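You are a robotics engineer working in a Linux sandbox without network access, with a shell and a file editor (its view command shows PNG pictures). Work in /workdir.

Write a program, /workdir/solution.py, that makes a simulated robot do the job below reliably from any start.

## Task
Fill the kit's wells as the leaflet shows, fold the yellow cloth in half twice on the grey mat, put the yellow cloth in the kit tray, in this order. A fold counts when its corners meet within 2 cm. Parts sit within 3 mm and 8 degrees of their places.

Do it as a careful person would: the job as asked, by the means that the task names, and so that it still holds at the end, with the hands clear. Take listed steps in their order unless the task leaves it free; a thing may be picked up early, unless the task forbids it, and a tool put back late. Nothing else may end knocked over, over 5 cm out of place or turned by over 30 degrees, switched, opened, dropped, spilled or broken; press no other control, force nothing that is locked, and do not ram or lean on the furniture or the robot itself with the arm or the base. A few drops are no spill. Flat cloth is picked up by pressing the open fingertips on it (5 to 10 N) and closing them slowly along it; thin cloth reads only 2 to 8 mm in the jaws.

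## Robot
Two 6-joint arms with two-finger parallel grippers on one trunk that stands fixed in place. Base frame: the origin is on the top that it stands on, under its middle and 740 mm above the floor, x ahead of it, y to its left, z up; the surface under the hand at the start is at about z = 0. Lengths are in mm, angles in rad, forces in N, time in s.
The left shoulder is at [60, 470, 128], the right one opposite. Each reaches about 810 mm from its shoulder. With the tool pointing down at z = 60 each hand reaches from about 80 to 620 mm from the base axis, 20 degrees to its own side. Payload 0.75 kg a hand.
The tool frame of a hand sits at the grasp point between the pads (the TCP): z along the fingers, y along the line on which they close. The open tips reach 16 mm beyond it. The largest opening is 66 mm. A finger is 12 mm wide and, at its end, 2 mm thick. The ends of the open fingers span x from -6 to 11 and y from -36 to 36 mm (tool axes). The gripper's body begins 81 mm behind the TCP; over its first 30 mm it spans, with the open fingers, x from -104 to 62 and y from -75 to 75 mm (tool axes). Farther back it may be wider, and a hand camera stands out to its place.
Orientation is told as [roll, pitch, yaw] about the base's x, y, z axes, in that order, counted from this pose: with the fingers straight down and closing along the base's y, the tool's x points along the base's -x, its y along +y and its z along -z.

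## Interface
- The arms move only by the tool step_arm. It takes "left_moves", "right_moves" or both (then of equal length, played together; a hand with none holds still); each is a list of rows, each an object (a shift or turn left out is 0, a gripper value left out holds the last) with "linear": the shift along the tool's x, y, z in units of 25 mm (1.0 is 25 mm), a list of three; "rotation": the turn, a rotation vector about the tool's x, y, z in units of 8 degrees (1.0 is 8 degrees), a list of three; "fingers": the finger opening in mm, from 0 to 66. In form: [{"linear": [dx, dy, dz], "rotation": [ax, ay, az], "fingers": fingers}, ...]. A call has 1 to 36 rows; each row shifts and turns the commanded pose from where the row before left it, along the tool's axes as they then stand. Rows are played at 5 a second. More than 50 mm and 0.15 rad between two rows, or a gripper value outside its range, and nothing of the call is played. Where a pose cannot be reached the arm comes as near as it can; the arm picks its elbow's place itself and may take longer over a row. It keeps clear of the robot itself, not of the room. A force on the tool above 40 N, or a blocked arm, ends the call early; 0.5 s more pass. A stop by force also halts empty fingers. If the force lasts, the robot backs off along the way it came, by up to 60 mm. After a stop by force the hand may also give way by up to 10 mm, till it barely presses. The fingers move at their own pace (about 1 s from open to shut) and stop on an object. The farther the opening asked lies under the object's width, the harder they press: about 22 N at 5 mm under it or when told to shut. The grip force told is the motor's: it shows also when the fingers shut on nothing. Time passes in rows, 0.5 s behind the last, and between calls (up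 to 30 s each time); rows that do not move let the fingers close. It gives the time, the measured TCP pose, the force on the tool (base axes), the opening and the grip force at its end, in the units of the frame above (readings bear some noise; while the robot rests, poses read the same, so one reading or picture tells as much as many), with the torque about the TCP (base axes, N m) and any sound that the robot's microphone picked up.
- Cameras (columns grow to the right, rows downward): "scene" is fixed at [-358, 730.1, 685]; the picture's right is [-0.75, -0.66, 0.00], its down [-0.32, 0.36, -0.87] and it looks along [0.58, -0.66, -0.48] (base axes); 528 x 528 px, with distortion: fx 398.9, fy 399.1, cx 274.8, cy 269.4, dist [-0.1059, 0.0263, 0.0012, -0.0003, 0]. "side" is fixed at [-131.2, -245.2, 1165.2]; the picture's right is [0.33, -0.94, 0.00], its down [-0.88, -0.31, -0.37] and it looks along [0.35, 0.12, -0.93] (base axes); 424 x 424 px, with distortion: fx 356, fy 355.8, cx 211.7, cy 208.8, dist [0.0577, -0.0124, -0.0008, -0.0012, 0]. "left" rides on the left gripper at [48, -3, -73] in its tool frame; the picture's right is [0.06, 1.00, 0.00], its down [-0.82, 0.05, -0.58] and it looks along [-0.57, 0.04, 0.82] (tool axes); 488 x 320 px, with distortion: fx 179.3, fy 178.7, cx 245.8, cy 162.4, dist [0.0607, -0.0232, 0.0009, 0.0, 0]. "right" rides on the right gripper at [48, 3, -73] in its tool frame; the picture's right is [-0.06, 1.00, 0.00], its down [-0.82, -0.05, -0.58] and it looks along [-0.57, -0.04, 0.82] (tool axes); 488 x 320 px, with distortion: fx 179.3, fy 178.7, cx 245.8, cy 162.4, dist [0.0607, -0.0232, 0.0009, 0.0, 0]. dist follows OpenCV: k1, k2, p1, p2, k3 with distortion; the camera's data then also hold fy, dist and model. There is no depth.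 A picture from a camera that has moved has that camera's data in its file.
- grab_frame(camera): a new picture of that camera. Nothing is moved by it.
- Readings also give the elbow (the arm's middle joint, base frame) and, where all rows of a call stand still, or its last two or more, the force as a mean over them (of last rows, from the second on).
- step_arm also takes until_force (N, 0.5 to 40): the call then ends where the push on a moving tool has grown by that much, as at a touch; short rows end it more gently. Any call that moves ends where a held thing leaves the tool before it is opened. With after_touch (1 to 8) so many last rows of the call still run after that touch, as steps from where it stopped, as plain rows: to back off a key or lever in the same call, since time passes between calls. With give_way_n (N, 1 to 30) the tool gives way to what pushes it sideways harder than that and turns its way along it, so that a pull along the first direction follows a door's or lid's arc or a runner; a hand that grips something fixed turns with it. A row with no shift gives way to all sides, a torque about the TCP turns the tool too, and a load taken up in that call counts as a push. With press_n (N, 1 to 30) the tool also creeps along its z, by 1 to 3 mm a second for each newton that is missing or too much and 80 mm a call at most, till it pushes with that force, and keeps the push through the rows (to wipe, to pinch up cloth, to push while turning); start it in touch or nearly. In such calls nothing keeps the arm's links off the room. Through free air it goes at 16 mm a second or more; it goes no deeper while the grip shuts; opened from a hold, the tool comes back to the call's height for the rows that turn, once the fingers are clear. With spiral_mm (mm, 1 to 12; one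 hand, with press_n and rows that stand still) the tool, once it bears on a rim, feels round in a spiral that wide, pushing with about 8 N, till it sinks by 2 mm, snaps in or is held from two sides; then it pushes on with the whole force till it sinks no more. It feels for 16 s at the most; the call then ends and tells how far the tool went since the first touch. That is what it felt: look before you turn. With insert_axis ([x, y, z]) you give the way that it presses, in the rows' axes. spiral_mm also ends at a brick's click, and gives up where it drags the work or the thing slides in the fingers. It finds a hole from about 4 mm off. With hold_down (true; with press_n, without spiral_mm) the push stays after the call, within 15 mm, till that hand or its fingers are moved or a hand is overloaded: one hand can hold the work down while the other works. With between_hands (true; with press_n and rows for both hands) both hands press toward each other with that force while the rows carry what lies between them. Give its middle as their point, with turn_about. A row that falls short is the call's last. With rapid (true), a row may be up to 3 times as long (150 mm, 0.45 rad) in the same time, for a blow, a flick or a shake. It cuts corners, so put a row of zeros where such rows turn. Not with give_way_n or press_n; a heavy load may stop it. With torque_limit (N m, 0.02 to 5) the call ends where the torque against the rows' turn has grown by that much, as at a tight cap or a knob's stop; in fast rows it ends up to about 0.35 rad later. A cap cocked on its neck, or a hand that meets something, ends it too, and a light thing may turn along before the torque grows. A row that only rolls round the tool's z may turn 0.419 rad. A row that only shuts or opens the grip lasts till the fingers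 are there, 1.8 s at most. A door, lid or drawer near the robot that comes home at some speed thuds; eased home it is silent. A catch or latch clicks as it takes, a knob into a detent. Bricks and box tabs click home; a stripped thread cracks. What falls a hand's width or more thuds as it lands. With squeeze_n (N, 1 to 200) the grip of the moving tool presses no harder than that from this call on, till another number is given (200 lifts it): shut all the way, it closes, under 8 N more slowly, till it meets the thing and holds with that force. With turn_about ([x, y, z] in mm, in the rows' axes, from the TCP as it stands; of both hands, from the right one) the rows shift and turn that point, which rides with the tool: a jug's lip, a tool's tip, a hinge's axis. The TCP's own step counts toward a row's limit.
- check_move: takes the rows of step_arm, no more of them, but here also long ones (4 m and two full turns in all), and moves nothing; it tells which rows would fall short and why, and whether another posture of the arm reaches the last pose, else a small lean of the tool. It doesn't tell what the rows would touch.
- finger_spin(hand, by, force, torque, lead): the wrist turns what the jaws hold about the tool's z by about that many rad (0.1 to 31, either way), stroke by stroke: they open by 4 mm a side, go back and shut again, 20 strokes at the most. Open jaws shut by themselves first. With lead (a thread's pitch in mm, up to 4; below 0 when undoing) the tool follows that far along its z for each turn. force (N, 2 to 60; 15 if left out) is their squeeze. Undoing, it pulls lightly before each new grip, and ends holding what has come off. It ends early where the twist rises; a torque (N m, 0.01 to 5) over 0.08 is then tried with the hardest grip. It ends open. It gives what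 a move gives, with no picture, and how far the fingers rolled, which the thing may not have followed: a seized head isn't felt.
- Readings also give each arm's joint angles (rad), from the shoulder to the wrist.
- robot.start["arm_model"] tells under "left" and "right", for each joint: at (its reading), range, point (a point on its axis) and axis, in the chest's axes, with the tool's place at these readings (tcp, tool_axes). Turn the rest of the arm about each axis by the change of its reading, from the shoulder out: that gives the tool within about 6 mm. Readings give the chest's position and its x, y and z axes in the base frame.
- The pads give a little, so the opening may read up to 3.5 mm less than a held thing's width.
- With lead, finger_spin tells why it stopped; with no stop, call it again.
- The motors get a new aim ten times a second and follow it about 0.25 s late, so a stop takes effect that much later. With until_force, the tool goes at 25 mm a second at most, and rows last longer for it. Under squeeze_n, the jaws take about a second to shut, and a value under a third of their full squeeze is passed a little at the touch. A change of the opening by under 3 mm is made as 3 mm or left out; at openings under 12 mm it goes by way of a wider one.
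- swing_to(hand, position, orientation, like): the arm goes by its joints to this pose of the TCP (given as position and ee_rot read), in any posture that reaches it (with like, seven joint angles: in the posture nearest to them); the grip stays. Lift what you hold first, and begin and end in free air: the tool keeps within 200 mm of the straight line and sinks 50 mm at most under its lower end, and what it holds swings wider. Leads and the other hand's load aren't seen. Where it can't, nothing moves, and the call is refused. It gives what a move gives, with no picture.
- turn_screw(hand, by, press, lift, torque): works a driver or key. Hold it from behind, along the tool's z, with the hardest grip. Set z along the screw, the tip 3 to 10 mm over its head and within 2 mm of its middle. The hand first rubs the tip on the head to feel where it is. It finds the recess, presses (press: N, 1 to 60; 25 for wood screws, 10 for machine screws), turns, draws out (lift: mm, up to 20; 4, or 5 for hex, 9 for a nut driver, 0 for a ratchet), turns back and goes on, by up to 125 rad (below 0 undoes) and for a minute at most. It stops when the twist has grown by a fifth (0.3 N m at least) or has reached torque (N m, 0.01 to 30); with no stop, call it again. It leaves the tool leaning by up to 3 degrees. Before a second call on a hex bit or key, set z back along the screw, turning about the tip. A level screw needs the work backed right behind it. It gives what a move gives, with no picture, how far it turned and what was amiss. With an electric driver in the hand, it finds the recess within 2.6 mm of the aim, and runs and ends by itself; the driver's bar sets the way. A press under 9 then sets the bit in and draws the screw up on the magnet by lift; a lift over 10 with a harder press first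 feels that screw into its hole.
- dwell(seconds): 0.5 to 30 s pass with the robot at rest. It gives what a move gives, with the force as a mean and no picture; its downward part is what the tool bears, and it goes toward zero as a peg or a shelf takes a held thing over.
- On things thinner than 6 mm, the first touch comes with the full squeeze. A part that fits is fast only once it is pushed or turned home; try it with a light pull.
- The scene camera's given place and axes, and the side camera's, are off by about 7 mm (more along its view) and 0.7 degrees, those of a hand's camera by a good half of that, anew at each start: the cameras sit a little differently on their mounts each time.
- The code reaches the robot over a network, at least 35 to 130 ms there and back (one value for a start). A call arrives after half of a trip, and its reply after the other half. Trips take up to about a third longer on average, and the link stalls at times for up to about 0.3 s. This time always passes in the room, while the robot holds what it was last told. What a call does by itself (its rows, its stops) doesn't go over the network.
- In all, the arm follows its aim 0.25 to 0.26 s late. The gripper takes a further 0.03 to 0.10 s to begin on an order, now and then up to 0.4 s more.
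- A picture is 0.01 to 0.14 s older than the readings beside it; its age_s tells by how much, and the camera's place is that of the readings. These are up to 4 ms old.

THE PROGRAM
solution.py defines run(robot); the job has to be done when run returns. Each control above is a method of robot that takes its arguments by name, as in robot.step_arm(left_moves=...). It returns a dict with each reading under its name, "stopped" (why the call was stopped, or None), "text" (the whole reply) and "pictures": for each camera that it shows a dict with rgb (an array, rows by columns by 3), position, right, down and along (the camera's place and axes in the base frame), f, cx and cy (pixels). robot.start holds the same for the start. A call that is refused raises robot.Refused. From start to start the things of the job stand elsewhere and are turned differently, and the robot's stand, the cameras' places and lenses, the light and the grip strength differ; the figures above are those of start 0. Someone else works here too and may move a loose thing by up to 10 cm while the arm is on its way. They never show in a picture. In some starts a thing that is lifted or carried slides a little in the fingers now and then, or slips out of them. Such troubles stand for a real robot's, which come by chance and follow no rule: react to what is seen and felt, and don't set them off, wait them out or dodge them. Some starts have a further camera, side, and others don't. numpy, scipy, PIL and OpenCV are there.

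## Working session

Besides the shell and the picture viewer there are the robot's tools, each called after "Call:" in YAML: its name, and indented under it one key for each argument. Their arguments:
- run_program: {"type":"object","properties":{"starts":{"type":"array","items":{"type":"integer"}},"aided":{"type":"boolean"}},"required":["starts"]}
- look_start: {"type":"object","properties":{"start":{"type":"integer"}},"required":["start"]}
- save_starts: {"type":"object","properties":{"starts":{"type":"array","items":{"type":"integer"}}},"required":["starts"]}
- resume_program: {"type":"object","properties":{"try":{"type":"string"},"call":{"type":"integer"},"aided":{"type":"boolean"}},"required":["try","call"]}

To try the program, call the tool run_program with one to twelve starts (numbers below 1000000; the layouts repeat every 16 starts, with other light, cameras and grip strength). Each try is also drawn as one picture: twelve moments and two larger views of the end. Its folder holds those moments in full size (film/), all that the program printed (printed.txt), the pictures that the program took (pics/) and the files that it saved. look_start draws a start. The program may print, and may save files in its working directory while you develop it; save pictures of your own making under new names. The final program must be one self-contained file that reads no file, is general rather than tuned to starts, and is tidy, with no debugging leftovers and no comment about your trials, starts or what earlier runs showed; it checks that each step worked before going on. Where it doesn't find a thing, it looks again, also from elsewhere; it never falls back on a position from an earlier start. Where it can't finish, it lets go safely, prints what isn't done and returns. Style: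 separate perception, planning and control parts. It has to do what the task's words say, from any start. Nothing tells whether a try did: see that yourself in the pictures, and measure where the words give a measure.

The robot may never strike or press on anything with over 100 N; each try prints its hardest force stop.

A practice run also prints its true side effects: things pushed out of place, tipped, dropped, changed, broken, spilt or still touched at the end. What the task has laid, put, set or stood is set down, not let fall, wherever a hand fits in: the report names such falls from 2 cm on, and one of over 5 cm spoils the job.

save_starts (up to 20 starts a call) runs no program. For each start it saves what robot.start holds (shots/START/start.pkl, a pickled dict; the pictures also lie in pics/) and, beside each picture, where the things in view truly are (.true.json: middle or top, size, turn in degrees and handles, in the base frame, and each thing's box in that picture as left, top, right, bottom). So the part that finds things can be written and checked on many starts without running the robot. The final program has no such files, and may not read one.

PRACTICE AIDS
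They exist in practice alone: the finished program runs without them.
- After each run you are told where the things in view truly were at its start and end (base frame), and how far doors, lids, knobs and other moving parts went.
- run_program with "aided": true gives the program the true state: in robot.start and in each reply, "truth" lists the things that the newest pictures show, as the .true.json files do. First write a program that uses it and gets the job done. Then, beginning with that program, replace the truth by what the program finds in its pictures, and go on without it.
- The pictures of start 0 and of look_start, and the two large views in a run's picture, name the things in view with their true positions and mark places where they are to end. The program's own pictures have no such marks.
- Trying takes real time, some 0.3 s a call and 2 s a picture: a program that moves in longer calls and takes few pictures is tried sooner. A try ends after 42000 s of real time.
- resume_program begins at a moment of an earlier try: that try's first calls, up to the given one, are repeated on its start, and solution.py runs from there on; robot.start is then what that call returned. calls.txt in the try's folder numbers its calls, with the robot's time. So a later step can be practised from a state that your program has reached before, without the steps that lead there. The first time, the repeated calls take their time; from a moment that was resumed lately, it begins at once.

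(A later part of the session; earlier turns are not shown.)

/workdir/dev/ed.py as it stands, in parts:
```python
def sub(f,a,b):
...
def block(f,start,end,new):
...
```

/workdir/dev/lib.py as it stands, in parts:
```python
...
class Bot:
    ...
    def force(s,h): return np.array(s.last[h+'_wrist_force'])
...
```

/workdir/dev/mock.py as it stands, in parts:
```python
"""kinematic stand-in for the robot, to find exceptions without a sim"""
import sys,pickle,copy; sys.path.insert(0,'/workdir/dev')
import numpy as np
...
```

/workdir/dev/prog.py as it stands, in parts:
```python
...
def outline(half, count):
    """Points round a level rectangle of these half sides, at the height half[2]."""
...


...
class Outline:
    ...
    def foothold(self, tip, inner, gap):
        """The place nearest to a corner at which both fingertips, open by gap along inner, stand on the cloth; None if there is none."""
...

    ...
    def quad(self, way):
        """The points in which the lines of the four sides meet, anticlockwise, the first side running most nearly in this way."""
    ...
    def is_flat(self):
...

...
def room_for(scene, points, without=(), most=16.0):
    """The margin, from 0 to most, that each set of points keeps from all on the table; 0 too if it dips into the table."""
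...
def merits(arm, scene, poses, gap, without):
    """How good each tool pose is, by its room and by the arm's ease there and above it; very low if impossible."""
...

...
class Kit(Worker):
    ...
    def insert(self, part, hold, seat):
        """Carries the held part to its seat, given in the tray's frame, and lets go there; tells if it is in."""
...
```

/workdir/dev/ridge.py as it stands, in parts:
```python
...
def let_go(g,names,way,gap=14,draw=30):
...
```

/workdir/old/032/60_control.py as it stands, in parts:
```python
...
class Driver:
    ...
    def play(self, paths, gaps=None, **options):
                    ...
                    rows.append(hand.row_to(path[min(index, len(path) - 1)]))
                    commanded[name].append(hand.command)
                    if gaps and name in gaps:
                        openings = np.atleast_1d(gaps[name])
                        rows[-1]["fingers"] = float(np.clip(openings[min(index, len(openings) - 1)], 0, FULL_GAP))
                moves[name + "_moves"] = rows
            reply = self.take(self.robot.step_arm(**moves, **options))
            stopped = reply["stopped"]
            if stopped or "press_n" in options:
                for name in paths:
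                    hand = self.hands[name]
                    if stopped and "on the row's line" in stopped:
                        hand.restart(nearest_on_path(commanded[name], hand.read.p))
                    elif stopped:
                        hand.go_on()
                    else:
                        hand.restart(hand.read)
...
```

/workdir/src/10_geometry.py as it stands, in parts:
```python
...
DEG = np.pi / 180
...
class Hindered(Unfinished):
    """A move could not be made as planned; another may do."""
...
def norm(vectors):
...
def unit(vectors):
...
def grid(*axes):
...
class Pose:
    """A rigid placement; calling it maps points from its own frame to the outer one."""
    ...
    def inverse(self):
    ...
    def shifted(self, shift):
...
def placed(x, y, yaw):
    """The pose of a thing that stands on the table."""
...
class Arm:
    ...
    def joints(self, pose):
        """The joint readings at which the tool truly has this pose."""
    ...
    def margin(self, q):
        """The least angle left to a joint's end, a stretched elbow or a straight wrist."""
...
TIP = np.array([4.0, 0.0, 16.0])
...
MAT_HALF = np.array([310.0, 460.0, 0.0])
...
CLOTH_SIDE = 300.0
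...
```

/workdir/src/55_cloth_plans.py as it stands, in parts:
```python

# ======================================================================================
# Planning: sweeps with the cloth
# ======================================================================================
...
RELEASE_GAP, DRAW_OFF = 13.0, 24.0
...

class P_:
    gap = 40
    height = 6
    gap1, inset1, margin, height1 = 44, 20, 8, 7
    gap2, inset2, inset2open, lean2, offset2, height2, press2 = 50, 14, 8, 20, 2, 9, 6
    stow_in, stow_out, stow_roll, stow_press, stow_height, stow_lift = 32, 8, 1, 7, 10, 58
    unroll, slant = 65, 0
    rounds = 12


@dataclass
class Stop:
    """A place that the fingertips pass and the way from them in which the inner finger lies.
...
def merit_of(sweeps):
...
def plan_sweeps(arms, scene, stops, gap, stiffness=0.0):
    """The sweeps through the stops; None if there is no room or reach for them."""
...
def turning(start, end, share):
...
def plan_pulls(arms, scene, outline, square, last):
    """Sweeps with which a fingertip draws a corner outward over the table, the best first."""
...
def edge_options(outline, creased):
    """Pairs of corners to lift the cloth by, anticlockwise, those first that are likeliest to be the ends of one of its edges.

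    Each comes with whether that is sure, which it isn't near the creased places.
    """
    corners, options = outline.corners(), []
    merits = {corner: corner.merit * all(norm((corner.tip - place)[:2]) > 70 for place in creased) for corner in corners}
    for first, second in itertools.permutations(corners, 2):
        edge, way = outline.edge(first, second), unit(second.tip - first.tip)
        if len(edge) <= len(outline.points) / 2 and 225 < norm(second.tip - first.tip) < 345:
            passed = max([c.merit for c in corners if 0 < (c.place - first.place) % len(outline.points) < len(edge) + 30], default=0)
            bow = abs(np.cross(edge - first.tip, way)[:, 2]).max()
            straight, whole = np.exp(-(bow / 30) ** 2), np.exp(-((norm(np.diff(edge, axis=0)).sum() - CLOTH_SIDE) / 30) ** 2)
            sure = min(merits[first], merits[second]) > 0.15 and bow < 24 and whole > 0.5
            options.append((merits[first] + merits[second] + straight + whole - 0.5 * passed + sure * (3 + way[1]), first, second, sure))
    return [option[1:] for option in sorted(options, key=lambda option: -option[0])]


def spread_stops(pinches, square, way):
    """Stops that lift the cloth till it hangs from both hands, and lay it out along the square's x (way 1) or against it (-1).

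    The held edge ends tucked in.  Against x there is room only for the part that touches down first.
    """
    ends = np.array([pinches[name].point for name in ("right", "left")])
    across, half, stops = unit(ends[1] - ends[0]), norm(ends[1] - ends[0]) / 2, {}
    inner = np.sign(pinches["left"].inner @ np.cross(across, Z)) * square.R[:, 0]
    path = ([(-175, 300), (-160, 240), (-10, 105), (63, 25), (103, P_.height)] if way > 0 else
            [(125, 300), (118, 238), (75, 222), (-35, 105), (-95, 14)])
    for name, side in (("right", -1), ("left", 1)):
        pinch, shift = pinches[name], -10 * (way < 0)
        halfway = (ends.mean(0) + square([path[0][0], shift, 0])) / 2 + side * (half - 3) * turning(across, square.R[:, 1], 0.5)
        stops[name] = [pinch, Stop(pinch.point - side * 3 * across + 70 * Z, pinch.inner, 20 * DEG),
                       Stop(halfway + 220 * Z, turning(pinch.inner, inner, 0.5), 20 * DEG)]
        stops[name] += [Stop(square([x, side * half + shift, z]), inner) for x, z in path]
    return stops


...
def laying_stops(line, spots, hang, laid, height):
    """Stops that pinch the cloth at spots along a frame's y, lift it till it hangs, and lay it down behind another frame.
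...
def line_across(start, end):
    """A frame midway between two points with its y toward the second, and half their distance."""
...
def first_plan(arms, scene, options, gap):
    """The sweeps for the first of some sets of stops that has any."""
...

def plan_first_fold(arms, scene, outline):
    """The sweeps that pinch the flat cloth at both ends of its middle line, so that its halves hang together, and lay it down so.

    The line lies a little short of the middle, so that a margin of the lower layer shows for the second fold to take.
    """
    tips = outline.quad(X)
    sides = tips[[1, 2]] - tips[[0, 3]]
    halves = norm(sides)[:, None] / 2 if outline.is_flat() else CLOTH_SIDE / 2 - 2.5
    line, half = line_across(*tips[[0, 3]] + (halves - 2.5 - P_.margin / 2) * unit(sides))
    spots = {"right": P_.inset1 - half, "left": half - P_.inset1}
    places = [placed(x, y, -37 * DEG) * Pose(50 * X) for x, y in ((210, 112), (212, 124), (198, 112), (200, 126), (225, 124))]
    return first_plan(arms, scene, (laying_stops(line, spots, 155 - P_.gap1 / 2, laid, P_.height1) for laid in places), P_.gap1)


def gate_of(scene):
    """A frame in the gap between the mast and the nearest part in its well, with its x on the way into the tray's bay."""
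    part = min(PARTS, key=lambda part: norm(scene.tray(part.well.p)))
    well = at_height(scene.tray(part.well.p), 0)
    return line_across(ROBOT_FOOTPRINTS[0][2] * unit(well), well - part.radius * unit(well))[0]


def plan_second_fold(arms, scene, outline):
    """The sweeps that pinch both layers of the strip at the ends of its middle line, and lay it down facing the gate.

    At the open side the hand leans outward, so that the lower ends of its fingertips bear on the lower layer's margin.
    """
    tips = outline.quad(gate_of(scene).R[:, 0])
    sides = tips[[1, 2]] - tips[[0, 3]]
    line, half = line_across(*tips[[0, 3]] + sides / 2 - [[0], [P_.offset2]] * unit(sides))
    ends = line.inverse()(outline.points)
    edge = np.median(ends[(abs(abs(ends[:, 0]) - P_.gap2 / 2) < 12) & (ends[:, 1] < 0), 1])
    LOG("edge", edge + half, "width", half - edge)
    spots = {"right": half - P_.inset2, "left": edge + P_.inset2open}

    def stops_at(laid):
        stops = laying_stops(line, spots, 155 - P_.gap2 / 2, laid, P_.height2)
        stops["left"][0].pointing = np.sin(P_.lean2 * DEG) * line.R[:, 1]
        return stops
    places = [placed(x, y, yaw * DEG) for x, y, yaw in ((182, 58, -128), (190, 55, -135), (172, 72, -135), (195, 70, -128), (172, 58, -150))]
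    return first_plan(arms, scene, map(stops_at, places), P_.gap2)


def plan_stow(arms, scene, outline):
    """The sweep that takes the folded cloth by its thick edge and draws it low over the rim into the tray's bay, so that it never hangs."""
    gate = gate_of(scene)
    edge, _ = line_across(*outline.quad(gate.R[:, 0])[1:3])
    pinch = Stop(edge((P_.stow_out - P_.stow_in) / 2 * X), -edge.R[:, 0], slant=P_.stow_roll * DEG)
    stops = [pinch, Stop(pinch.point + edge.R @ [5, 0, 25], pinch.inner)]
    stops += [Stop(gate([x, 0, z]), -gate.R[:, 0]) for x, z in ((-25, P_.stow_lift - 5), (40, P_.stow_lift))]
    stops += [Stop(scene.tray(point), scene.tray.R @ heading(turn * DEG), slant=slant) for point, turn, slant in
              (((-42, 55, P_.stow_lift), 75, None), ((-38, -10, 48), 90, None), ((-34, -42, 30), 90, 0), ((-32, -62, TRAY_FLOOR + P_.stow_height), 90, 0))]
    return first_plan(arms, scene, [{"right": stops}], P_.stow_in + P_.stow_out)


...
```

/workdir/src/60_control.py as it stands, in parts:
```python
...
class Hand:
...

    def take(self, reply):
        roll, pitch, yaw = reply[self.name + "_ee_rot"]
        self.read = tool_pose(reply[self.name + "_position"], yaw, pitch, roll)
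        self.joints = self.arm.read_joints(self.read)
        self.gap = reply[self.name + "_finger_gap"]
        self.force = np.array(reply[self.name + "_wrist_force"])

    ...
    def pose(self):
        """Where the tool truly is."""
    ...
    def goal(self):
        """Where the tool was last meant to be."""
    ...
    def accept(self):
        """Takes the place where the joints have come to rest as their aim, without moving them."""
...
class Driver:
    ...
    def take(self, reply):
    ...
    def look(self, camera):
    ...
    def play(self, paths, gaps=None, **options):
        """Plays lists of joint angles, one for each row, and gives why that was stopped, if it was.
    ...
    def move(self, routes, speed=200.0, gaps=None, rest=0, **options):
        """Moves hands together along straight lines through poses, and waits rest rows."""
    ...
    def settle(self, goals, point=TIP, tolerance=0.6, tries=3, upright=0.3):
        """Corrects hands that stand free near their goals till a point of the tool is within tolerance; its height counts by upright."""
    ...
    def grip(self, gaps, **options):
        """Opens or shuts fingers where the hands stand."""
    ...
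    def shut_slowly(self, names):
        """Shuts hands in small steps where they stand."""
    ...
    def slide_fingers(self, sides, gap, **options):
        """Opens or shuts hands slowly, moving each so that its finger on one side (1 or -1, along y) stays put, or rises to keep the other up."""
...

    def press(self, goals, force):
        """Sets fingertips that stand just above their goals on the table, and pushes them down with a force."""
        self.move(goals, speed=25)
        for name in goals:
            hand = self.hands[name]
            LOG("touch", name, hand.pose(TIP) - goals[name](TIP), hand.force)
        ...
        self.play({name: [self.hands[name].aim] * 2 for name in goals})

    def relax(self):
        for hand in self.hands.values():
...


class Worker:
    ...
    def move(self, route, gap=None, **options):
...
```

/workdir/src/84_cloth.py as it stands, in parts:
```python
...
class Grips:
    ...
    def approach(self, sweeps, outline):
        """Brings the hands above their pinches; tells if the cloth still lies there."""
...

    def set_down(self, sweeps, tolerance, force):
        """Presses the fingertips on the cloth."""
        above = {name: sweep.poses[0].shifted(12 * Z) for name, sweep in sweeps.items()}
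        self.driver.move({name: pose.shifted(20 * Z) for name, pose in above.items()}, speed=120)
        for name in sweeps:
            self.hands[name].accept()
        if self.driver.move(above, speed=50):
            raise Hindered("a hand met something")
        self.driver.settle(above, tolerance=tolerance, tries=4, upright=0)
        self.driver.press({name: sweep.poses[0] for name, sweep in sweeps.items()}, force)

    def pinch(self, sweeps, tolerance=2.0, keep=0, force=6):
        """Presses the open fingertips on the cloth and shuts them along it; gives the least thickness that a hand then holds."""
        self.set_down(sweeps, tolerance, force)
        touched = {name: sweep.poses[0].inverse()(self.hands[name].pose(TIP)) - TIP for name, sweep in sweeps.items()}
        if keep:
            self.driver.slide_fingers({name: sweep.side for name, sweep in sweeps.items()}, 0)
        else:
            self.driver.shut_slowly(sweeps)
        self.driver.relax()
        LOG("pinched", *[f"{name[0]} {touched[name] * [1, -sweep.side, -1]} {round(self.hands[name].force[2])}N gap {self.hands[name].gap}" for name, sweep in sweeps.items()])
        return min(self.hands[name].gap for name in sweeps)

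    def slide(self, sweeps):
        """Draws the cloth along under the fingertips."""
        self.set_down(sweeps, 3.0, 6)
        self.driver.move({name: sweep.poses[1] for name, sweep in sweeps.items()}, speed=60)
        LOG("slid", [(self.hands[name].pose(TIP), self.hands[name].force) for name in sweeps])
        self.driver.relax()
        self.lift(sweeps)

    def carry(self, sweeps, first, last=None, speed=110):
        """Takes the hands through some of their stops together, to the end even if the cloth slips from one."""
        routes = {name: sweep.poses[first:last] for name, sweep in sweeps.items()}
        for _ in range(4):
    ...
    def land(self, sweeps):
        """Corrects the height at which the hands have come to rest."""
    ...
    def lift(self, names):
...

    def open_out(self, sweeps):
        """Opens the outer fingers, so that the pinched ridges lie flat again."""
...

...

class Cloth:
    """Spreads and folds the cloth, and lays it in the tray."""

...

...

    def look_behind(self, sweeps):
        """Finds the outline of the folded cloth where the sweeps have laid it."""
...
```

```bash
cd /workdir; mkdir -p old/033; cp src/*.py old/033/; cat dev/ed.py; cat > /tmp/e.py <<'E'
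import sys; sys.path.insert(0,'/workdir/dev')
from ed import *
f='55_cloth_plans.py'
block(f,'class P_:','@dataclass\nclass Stop','''class P_:
    gap = 42
    height = 6
    gap1, inset1, height1 = 44, 20, 7
    gap2, inset2, inset2open, lean2, height2, press2 = 44, 14, 8, 20, 9, 6
    stow_at, stow_gap, stow_z, stow_height, stow_lift = 124, 38, 5.5, 10, 58
    unroll, slant = 65, 0
    rounds = 14


''')
sub(f,'''            sure = min(merits[first], merits[second]) > 0.15 and bow < 24 and whole > 0.5
            options.append((merits[first] + merits[second] + straight + whole - 0.5 * passed + sure * (3 + way[1]), first, second, sure))''',
'''            sure = min(merits[first], merits[second]) > 0.45 + 0.2 * way[1] and bow < 24 and whole > 0.5
            options.append((merits[first] + merits[second] + straight + whole - 0.5 * passed + sure * (3 - way[1] / 2), first, second, sure))''')
block(f,'def spread_stops','# ======================================================================================\n# Planning: folding','''def spread_stops(pinches, place):
    """Stops that lift the cloth till it hangs from both hands, and lay it out along a frame's x, with the held edge tucked in at its origin."""
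    way = np.sign(place.R[0, 0])
    ends = np.array([pinches[name].point for name in ("right", "left")])
    across, half, stops = unit(ends[1] - ends[0]), norm(ends[1] - ends[0]) / 2, {}
    inner = np.sign(pinches["left"].inner @ np.cross(across, Z)) * way * place.R[:, 0]
    path = [(-268, 300), (-258, 240), (-215, 218), (-113, 105), (-40, 25), (0, P_.height)]
    for name, side in (("right", -1), ("left", 1)):
        pinch = pinches[name]
        halfway = (ends.mean(0) + place(path[0][0] * X)) / 2 + side * (half - 3) * turning(across, way * place.R[:, 1], 0.5)
        stops[name] = [pinch, Stop(pinch.point - side * 3 * across + 70 * Z, pinch.inner, 20 * DEG),
                       Stop(halfway + 220 * Z, turning(pinch.inner, inner, 0.5), 20 * DEG)]
        stops[name] += [Stop(place([x, way * side * half, z]), inner) for x, z in path]
    return stops


def plan_spread(arms, scene, outline, square, first, second):
    """The sweeps that spread the cloth by a pair of corners, away from the robot or toward it; None if there are none."""
    inner = np.cross(Z, unit(second.tip - first.tip))
    points = [outline.foothold(corner.tip, inner, P_.gap) for corner in (first, second)]
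    if any(point is None for point in points) or norm(points[0] - points[1]) < 190:
        return None
    options = [("spread away", ("right", "left"), placed(103, 0, 0))]
    options += [("spread near", ("left", "right"), placed(x, y, np.pi)) for x, y in ((-155, 40), (-145, 30), (-130, 30), (-120, 10))]
    for kind, names, place in options[::1 if inner[0] < 0 else -1] if False else options:
        pinches = {name: Stop(point, inner) for name, point in zip(names, points)}
        sweeps = unit(pinches["left"].point - pinches["right"].point)[1] > -0.2 and plan_sweeps(
            arms, scene, spread_stops(pinches, square * place), P_.gap)
        if sweeps:
            LOG("SPREAD", 1 if "away" in kind else -1, place.p, round(merit_of(sweeps)), names, [(c.tip[:2], WHICH(c)) for c in (first, second)],
                [np.round(s.poses[-1].R[:2, 2] * 100) for s in sweeps.values()])
            return kind, sweeps
    return None


def plan_unroll(arms, scene, outline, way):
    """The sweep with which fingertips draw the spread cloth away (way 1) or near (-1), so that a tuck in the trailing edge rolls out."""
    edge, _ = line_across(*outline.quad(way * X)[1:3])
    for shift in grid([P_.unroll, 50], [0, 20, -20, 40, -40, 60, -60], [0]) @ edge.R.T:
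        border = outline.points[::10] + shift
        if room_for(scene, border + 3 * Z) > 4 and (abs(scene.mat.inverse()(border)) <= MAT_HALF + 1).all():
            sweeps = plan_sweeps(arms, scene, {"left": [Stop(edge(-25 * X) + step, edge.R[:, 1]) for step in (0, shift)]}, 60, 20)
            if sweeps:
                LOG("UNROLL", way, shift)
                return "slide away" if way > 0 else "slide near", sweeps
    return None


def plan_flex(arms, scene, outline):
    """The sweep that raises a ridge in the corner that will lie lowest and flattens it again, which takes out a curl."""
    corner, ahead, _, beside = outline.quad(X)
    inner = unit(beside - corner)
    stop = Stop(corner + (7 + P_.gap1 / 2) * inner + 13 * unit(ahead - corner), inner)
    plans = list(filter(None, (plan_sweeps(arms, scene, {name: [stop]}, P_.gap1 + 6) for name in arms)))
    LOG("FLEX", stop.point, [(list(plan), round(merit_of(plan)), np.round(list(plan.values())[0].poses[0].R[:2, 2] * 100)) for plan in plans])
    return ("flex", {name: replace(sweep, gap=P_.gap1) for name, sweep in max(plans, key=merit_of).items()}) if plans else None


def in_a_row(made, kind):
    return len(list(itertools.takewhile(lambda move: move.startswith(kind), made[::-1])))


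def opening_moves(arms, scene, outline, square, left_at, made):
    """Ways to open the cloth further, the best first, each as its kind and its sweeps.

    made lists the kinds of move so far, and left_at is where the fingers last let go.
    """
    pulled, slid, share = in_a_row(made, "pull"), in_a_row(made, "slide"), outline.area / CLOTH_SIDE ** 2
    if (in_a_row(made, "spread") and share > 0.75) or (0 < slid < 3 and share < 0.95):
        way = 1 if made[-1].endswith("near") else -1
        yield from filter(None, (plan_unroll(arms, scene, outline, sign * way) for sign in (1, -1)))
    pulls = plan_pulls(arms, scene, outline, square, left_at[-1] if pulled else np.inf)
    if len(made) < 2 or (share > 0.9 and pulled < 4):
        yield from itertools.islice(pulls, 1)
    for first, second, sure in edge_options(outline, [] if pulled or slid else left_at)[:5] if share > 0.4 else []:
        if sure or pulled >= 5:
            yield from filter(None, [plan_spread(arms, scene, outline, square, first, second)])
    yield from pulls


''')
sub(f,"in options[::1 if inner[0] < 0 else -1] if False else options:","in options:")
block(f,'def plan_first_fold','def gate_of','''def plan_first_fold(arms, scene, outline):
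    """The sweeps that pinch the flat cloth at both ends of its middle line, so that its halves hang together, and lay it down so."""
    tips = outline.quad(X)
    line, half = line_across(*(tips[[0, 3]] + tips[[1, 2]]) / 2)
    spots = {"right": P_.inset1 - half, "left": half - P_.inset1}
    places = [placed(x, y, -37 * DEG) * Pose(50 * X) for x, y in ((210, 112), (212, 124), (198, 112), (200, 126), (225, 124))]
    return first_plan(arms, scene, (laying_stops(line, spots, 155 - P_.gap1 / 2, laid, P_.height1) for laid in places), P_.gap1)


''')
sub(f,'''    sides = tips[[1, 2]] - tips[[0, 3]]
    line, half = line_across(*tips[[0, 3]] + sides / 2 - [[0], [P_.offset2]] * unit(sides))
''','''    line, half = line_across(*(tips[[0, 3]] + tips[[1, 2]]) / 2)
''')
sub(f,"so that the lower ends of its fingertips bear on the lower layer's margin.","so that the lower ends of its fingertips bear hard on the edges of both layers.")
block(f,'def plan_stow','    stops += [Stop(gate([x','''def plan_stow(arms, scene, outline, deeper=0):
    """The sweep that takes the folded cloth by its raised fold and draws it low over the rim into the tray's bay, so that it never hangs."""
    gate = gate_of(scene)
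    tips = outline.quad(gate.R[:, 0])
    back, edge = (tips[0] + tips[3]) / 2, line_across(*tips[1:3])[0]
    point = edge([edge.inverse()(back)[0] + P_.stow_at + (P_.stow_gap - deeper) / 2, 0, 0 if deeper else P_.stow_z])
    pinch = Stop(point, -edge.R[:, 0], slant=0)
    stops = [pinch, Stop(pinch.point + edge.R @ [5, 0, 25], pinch.inner)]
''')
sub(f,'[{"right": stops}], P_.stow_in + P_.stow_out)','[{"right": stops}], P_.stow_gap + deeper)')
f='84_cloth.py'
block(f,'    def set_down','    def slide(self','''    def set_down(self, sweeps, tolerance, force):
        """Presses the fingertips on the cloth with a force; with none, they just stand at their height."""
        above = {name: sweep.poses[0].shifted(12 * Z) for name, sweep in sweeps.items()}
        self.driver.move({name: pose.shifted(20 * Z) for name, pose in above.items()}, speed=120)
        for name in sweeps:
            self.hands[name].accept()
        if self.driver.move(above, speed=50):
            raise Hindered("a hand met something")
        self.driver.settle(above, tolerance=tolerance, tries=4, upright=0 if force else 1)
        self.driver.move({name: sweep.poses[0] for name, sweep in sweeps.items()}, speed=25)
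        LOG("touch", *[f"{name[0]} {(sweep.poses[0].inverse()(self.hands[name].pose(TIP)) - TIP) * [1, -sweep.side, -1]}" for name, sweep in sweeps.items()])
        if force:
            self.driver.press(sweeps, force)

    def pinch(self, sweeps, tolerance=1.0, force=6):
        """Presses the open fingertips on the cloth and shuts them along it."""
        self.set_down(sweeps, tolerance, force)
        self.driver.shut_slowly(sweeps)

    def clasp(self, sweeps, force=0):
        """Shuts the outer finger on a fold that lies before the inner one."""
        self.set_down(sweeps, 1.2, force)
        self.driver.slide_fingers({name: sweep.side for name, sweep in sweeps.items()}, 0)

    def flex(self, sweeps):
        """Draws the cloth toward the inner finger with the outer one, and out again."""
        self.set_down(sweeps, 1.5, 6)
        for change in (-20, 6):
            self.driver.slide_fingers({name: sweep.side for name, sweep in sweeps.items()}, P_.gap1 + change)
            SNAP("flex", placed(0, 0, 0), tuple(sweeps))
        self.driver.relax()
        self.lift(sweeps)

''')
block(f,'    def open_out','class Cloth','''    def let_go(self, sweeps, drawn):
        """Opens the hands a little and draws them on, so that the pinched ridge falls over as a fold; if not drawn it stays raised."""
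        self.driver.grip({name: self.hands[name].gap + RELEASE_GAP for name in sweeps})
        if drawn:
            self.driver.move({name: self.hands[name].goal.shifted(3 * Z - DRAW_OFF * sweep.side * unit(sweep.poses[-1].R[:, 1] * [1, 1, 0]))
                              for name, sweep in sweeps.items()}, speed=60)
        self.lift(sweeps)


''')
block(f,'    def take(self','    def look_behind','''    def take(self, sweeps, grasp, *manner):
        """Grasps the cloth; tells if all hands hold it, and else leaves them clear of it."""
        if not (sweeps and self.grips.approach(sweeps, self.outline)):
            return False
        grasp(sweeps, *manner)
        self.driver.relax()
        hands = [self.driver.hands[name] for name in sweeps]
        LOG("pinched", *[f"{hand.name[0]} {round(hand.force[2])}N gap {hand.gap}" for hand in hands])
        if min(hand.gap for hand in hands) > 0.7:
            return True
        LOG("MISSED")
        self.driver.slide_fingers(dict.fromkeys(sweeps, 0), max(sweep.gap for sweep in sweeps.values()) + 4)
        self.grips.lift(sweeps)
        return False

    def open_further(self, kind, sweeps):
        """Makes one of the opening moves; tells if it could."""
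        if not kind.startswith("spread"):
            if not self.grips.approach(sweeps, self.outline):
                return False
            (self.grips.flex if kind == "flex" else self.grips.slide)(sweeps)
        elif self.take(sweeps, self.grips.pinch, 2.0, 5):
            self.grips.carry(sweeps, 1, speed=130)
            self.grips.land(sweeps)
            self.grips.let_go(sweeps, drawn=True)
        else:
            return False
        self.left_at = [sweep.poses[-1](TIP) for sweep in sweeps.values()]
        return True

    def flatten(self):
        """Draws the cloth out by its corners, and spreads it by two if need be; gives the first fold's sweeps once it lies flat."""
        failures, made = 0, []
        for _ in range(P_.rounds):
            moves = opening_moves(self.arms, self.scene, self.outline, self.square, self.left_at, made)
            if self.outline.is_flat():
                flex = not {"flex", "spread near"} & set(made) and plan_flex(self.arms, self.scene, self.outline)
                sweeps = not flex and plan_first_fold(self.arms, self.scene, self.outline)
                if sweeps:
                    return sweeps
                moves = itertools.chain([flex] if flex else [], moves)
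            kind, sweeps = next(itertools.islice(moves, failures // 2, None), (None, None))
            try:
                done = sweeps and self.open_further(kind, sweeps)
            except Hindered as reason:
                LOG("HINDERED", reason)
                self.driver.relax()
                self.grips.lift(sweeps)
                done = False
            failures, made = (0, made + [kind]) if done else (failures + 1, made)
            self.look(self.expected(kind, sweeps) if done else self.outline.centre, 150)
        return None

    def expected(self, kind, sweeps):
        """Where the cloth's middle should lie after an opening move."""
        start, end = (np.mean([sweep.poses[index](TIP) for sweep in sweeps.values()], 0) for index in (0, -1))
        if kind.startswith("spread"):
            return end + (130 if kind.endswith("near") else -130) * X
        return self.square.p - 20 * X if kind == "pull" else self.outline.centre + end - start

    def lay(self, sweeps, tag, drawn, grasp, *manner):
        if not self.take(sweeps, grasp, *manner):
            return False
        SNAP(tag + " pinch", placed(0, 0, 0), ())
        self.grips.carry(sweeps, 1, -4, speed=100)
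        SNAP(tag + " hang", placed(0, 0, 0), ())
        self.grips.carry(sweeps, -4, speed=100)
        self.grips.land(sweeps)
        SNAP(tag + " land", placed(0, 0, 0), ())
        self.grips.let_go(sweeps, drawn)
        return True

''')
f='60_control.py'
block(f,'    def press(self','    def relax','''    def press(self, names, force):
        """Pushes fingertips that have just been set on the table down with a force."""
        for name in names:
            hand = self.hands[name]
            hand.aim, hand.push = hand.arm.joints(hand.goal.shifted(np.clip(hand.pose(TIP)[2] - 1, 0, 3) * Z)), force
        self.play({name: [self.hands[name].aim] * 2 for name in names})

''')
E
python3 /tmp/e.py; grep -n "^import\|^from" src/10_geometry.py; grep -n "press(" src/*.py; grep -n CLOTH_SIDE src/3*.py src/2*.py
```

```text
def sub(f,a,b):
    f='/workdir/src/'+f if '/' not in f else f
    s=open(f).read(); assert s.count(a)==1,(f,a,s.count(a)); open(f,'w').write(s.replace(a,b))
def block(f,start,end,new):
    f='/workdir/src/'+f if '/' not in f else f
    s=open(f).read(); a=s.index(start); b=s.index(end,a+1) if end else len(s); open(f,'w').write(s[:a]+new+s[b:])
6:import copy
7:import itertools
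8:from dataclasses import dataclass, field
10:import cv2
11:import numpy as np
12:from scipy.ndimage import gaussian_filter1d, map_coordinates, minimum_filter1d
13:from scipy.spatial import cKDTree
14:from scipy.spatial.transform import Rotation
src/60_control.py:213:    def press(self, names, force):
src/84_cloth.py:42:            self.driver.press(sweeps, force)
```

```bash
cd /workdir && wc -l src/*.py && ls dev exps old
```

```text
   246 src/10_geometry.py
    55 src/20_parts.py
   221 src/30_views.py
   185 src/35_scene.py
   119 src/40_find_parts.py
   152 src/45_find_cloth.py
   225 src/50_paths.py
   393 src/55_cloth_plans.py
   251 src/60_control.py
    35 src/80_job.py
   125 src/82_kit.py
   195 src/84_cloth.py
  2202 total
dev:
__pycache__
an.py
ana.py
bench.py
build.py
calall.py
calls.py
cl.py
dry.py
e2.py
ed.py
errfit.py
f2.py
fingerfit.py
fr.py
harness.py
lib.py
logs.sh
mock.py
moved.py
offs.py
opts.py
orth.py
outl.py
pinches.py
plans.py
post.py
proffit.py
prog.py
pulls.py
ridge.py
scenes.pkl
scn.py
show.py
snaps.py
stiff.py
story.py
trayba.py
trayfit.py
zoom.py

exps:
019_bench.py
021.py
024.py
025.py
028.py
029.py
031.py
032.py
033.py

old:
032
033
45_scoop.py
55_scoop.py
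84_scoop.py
```

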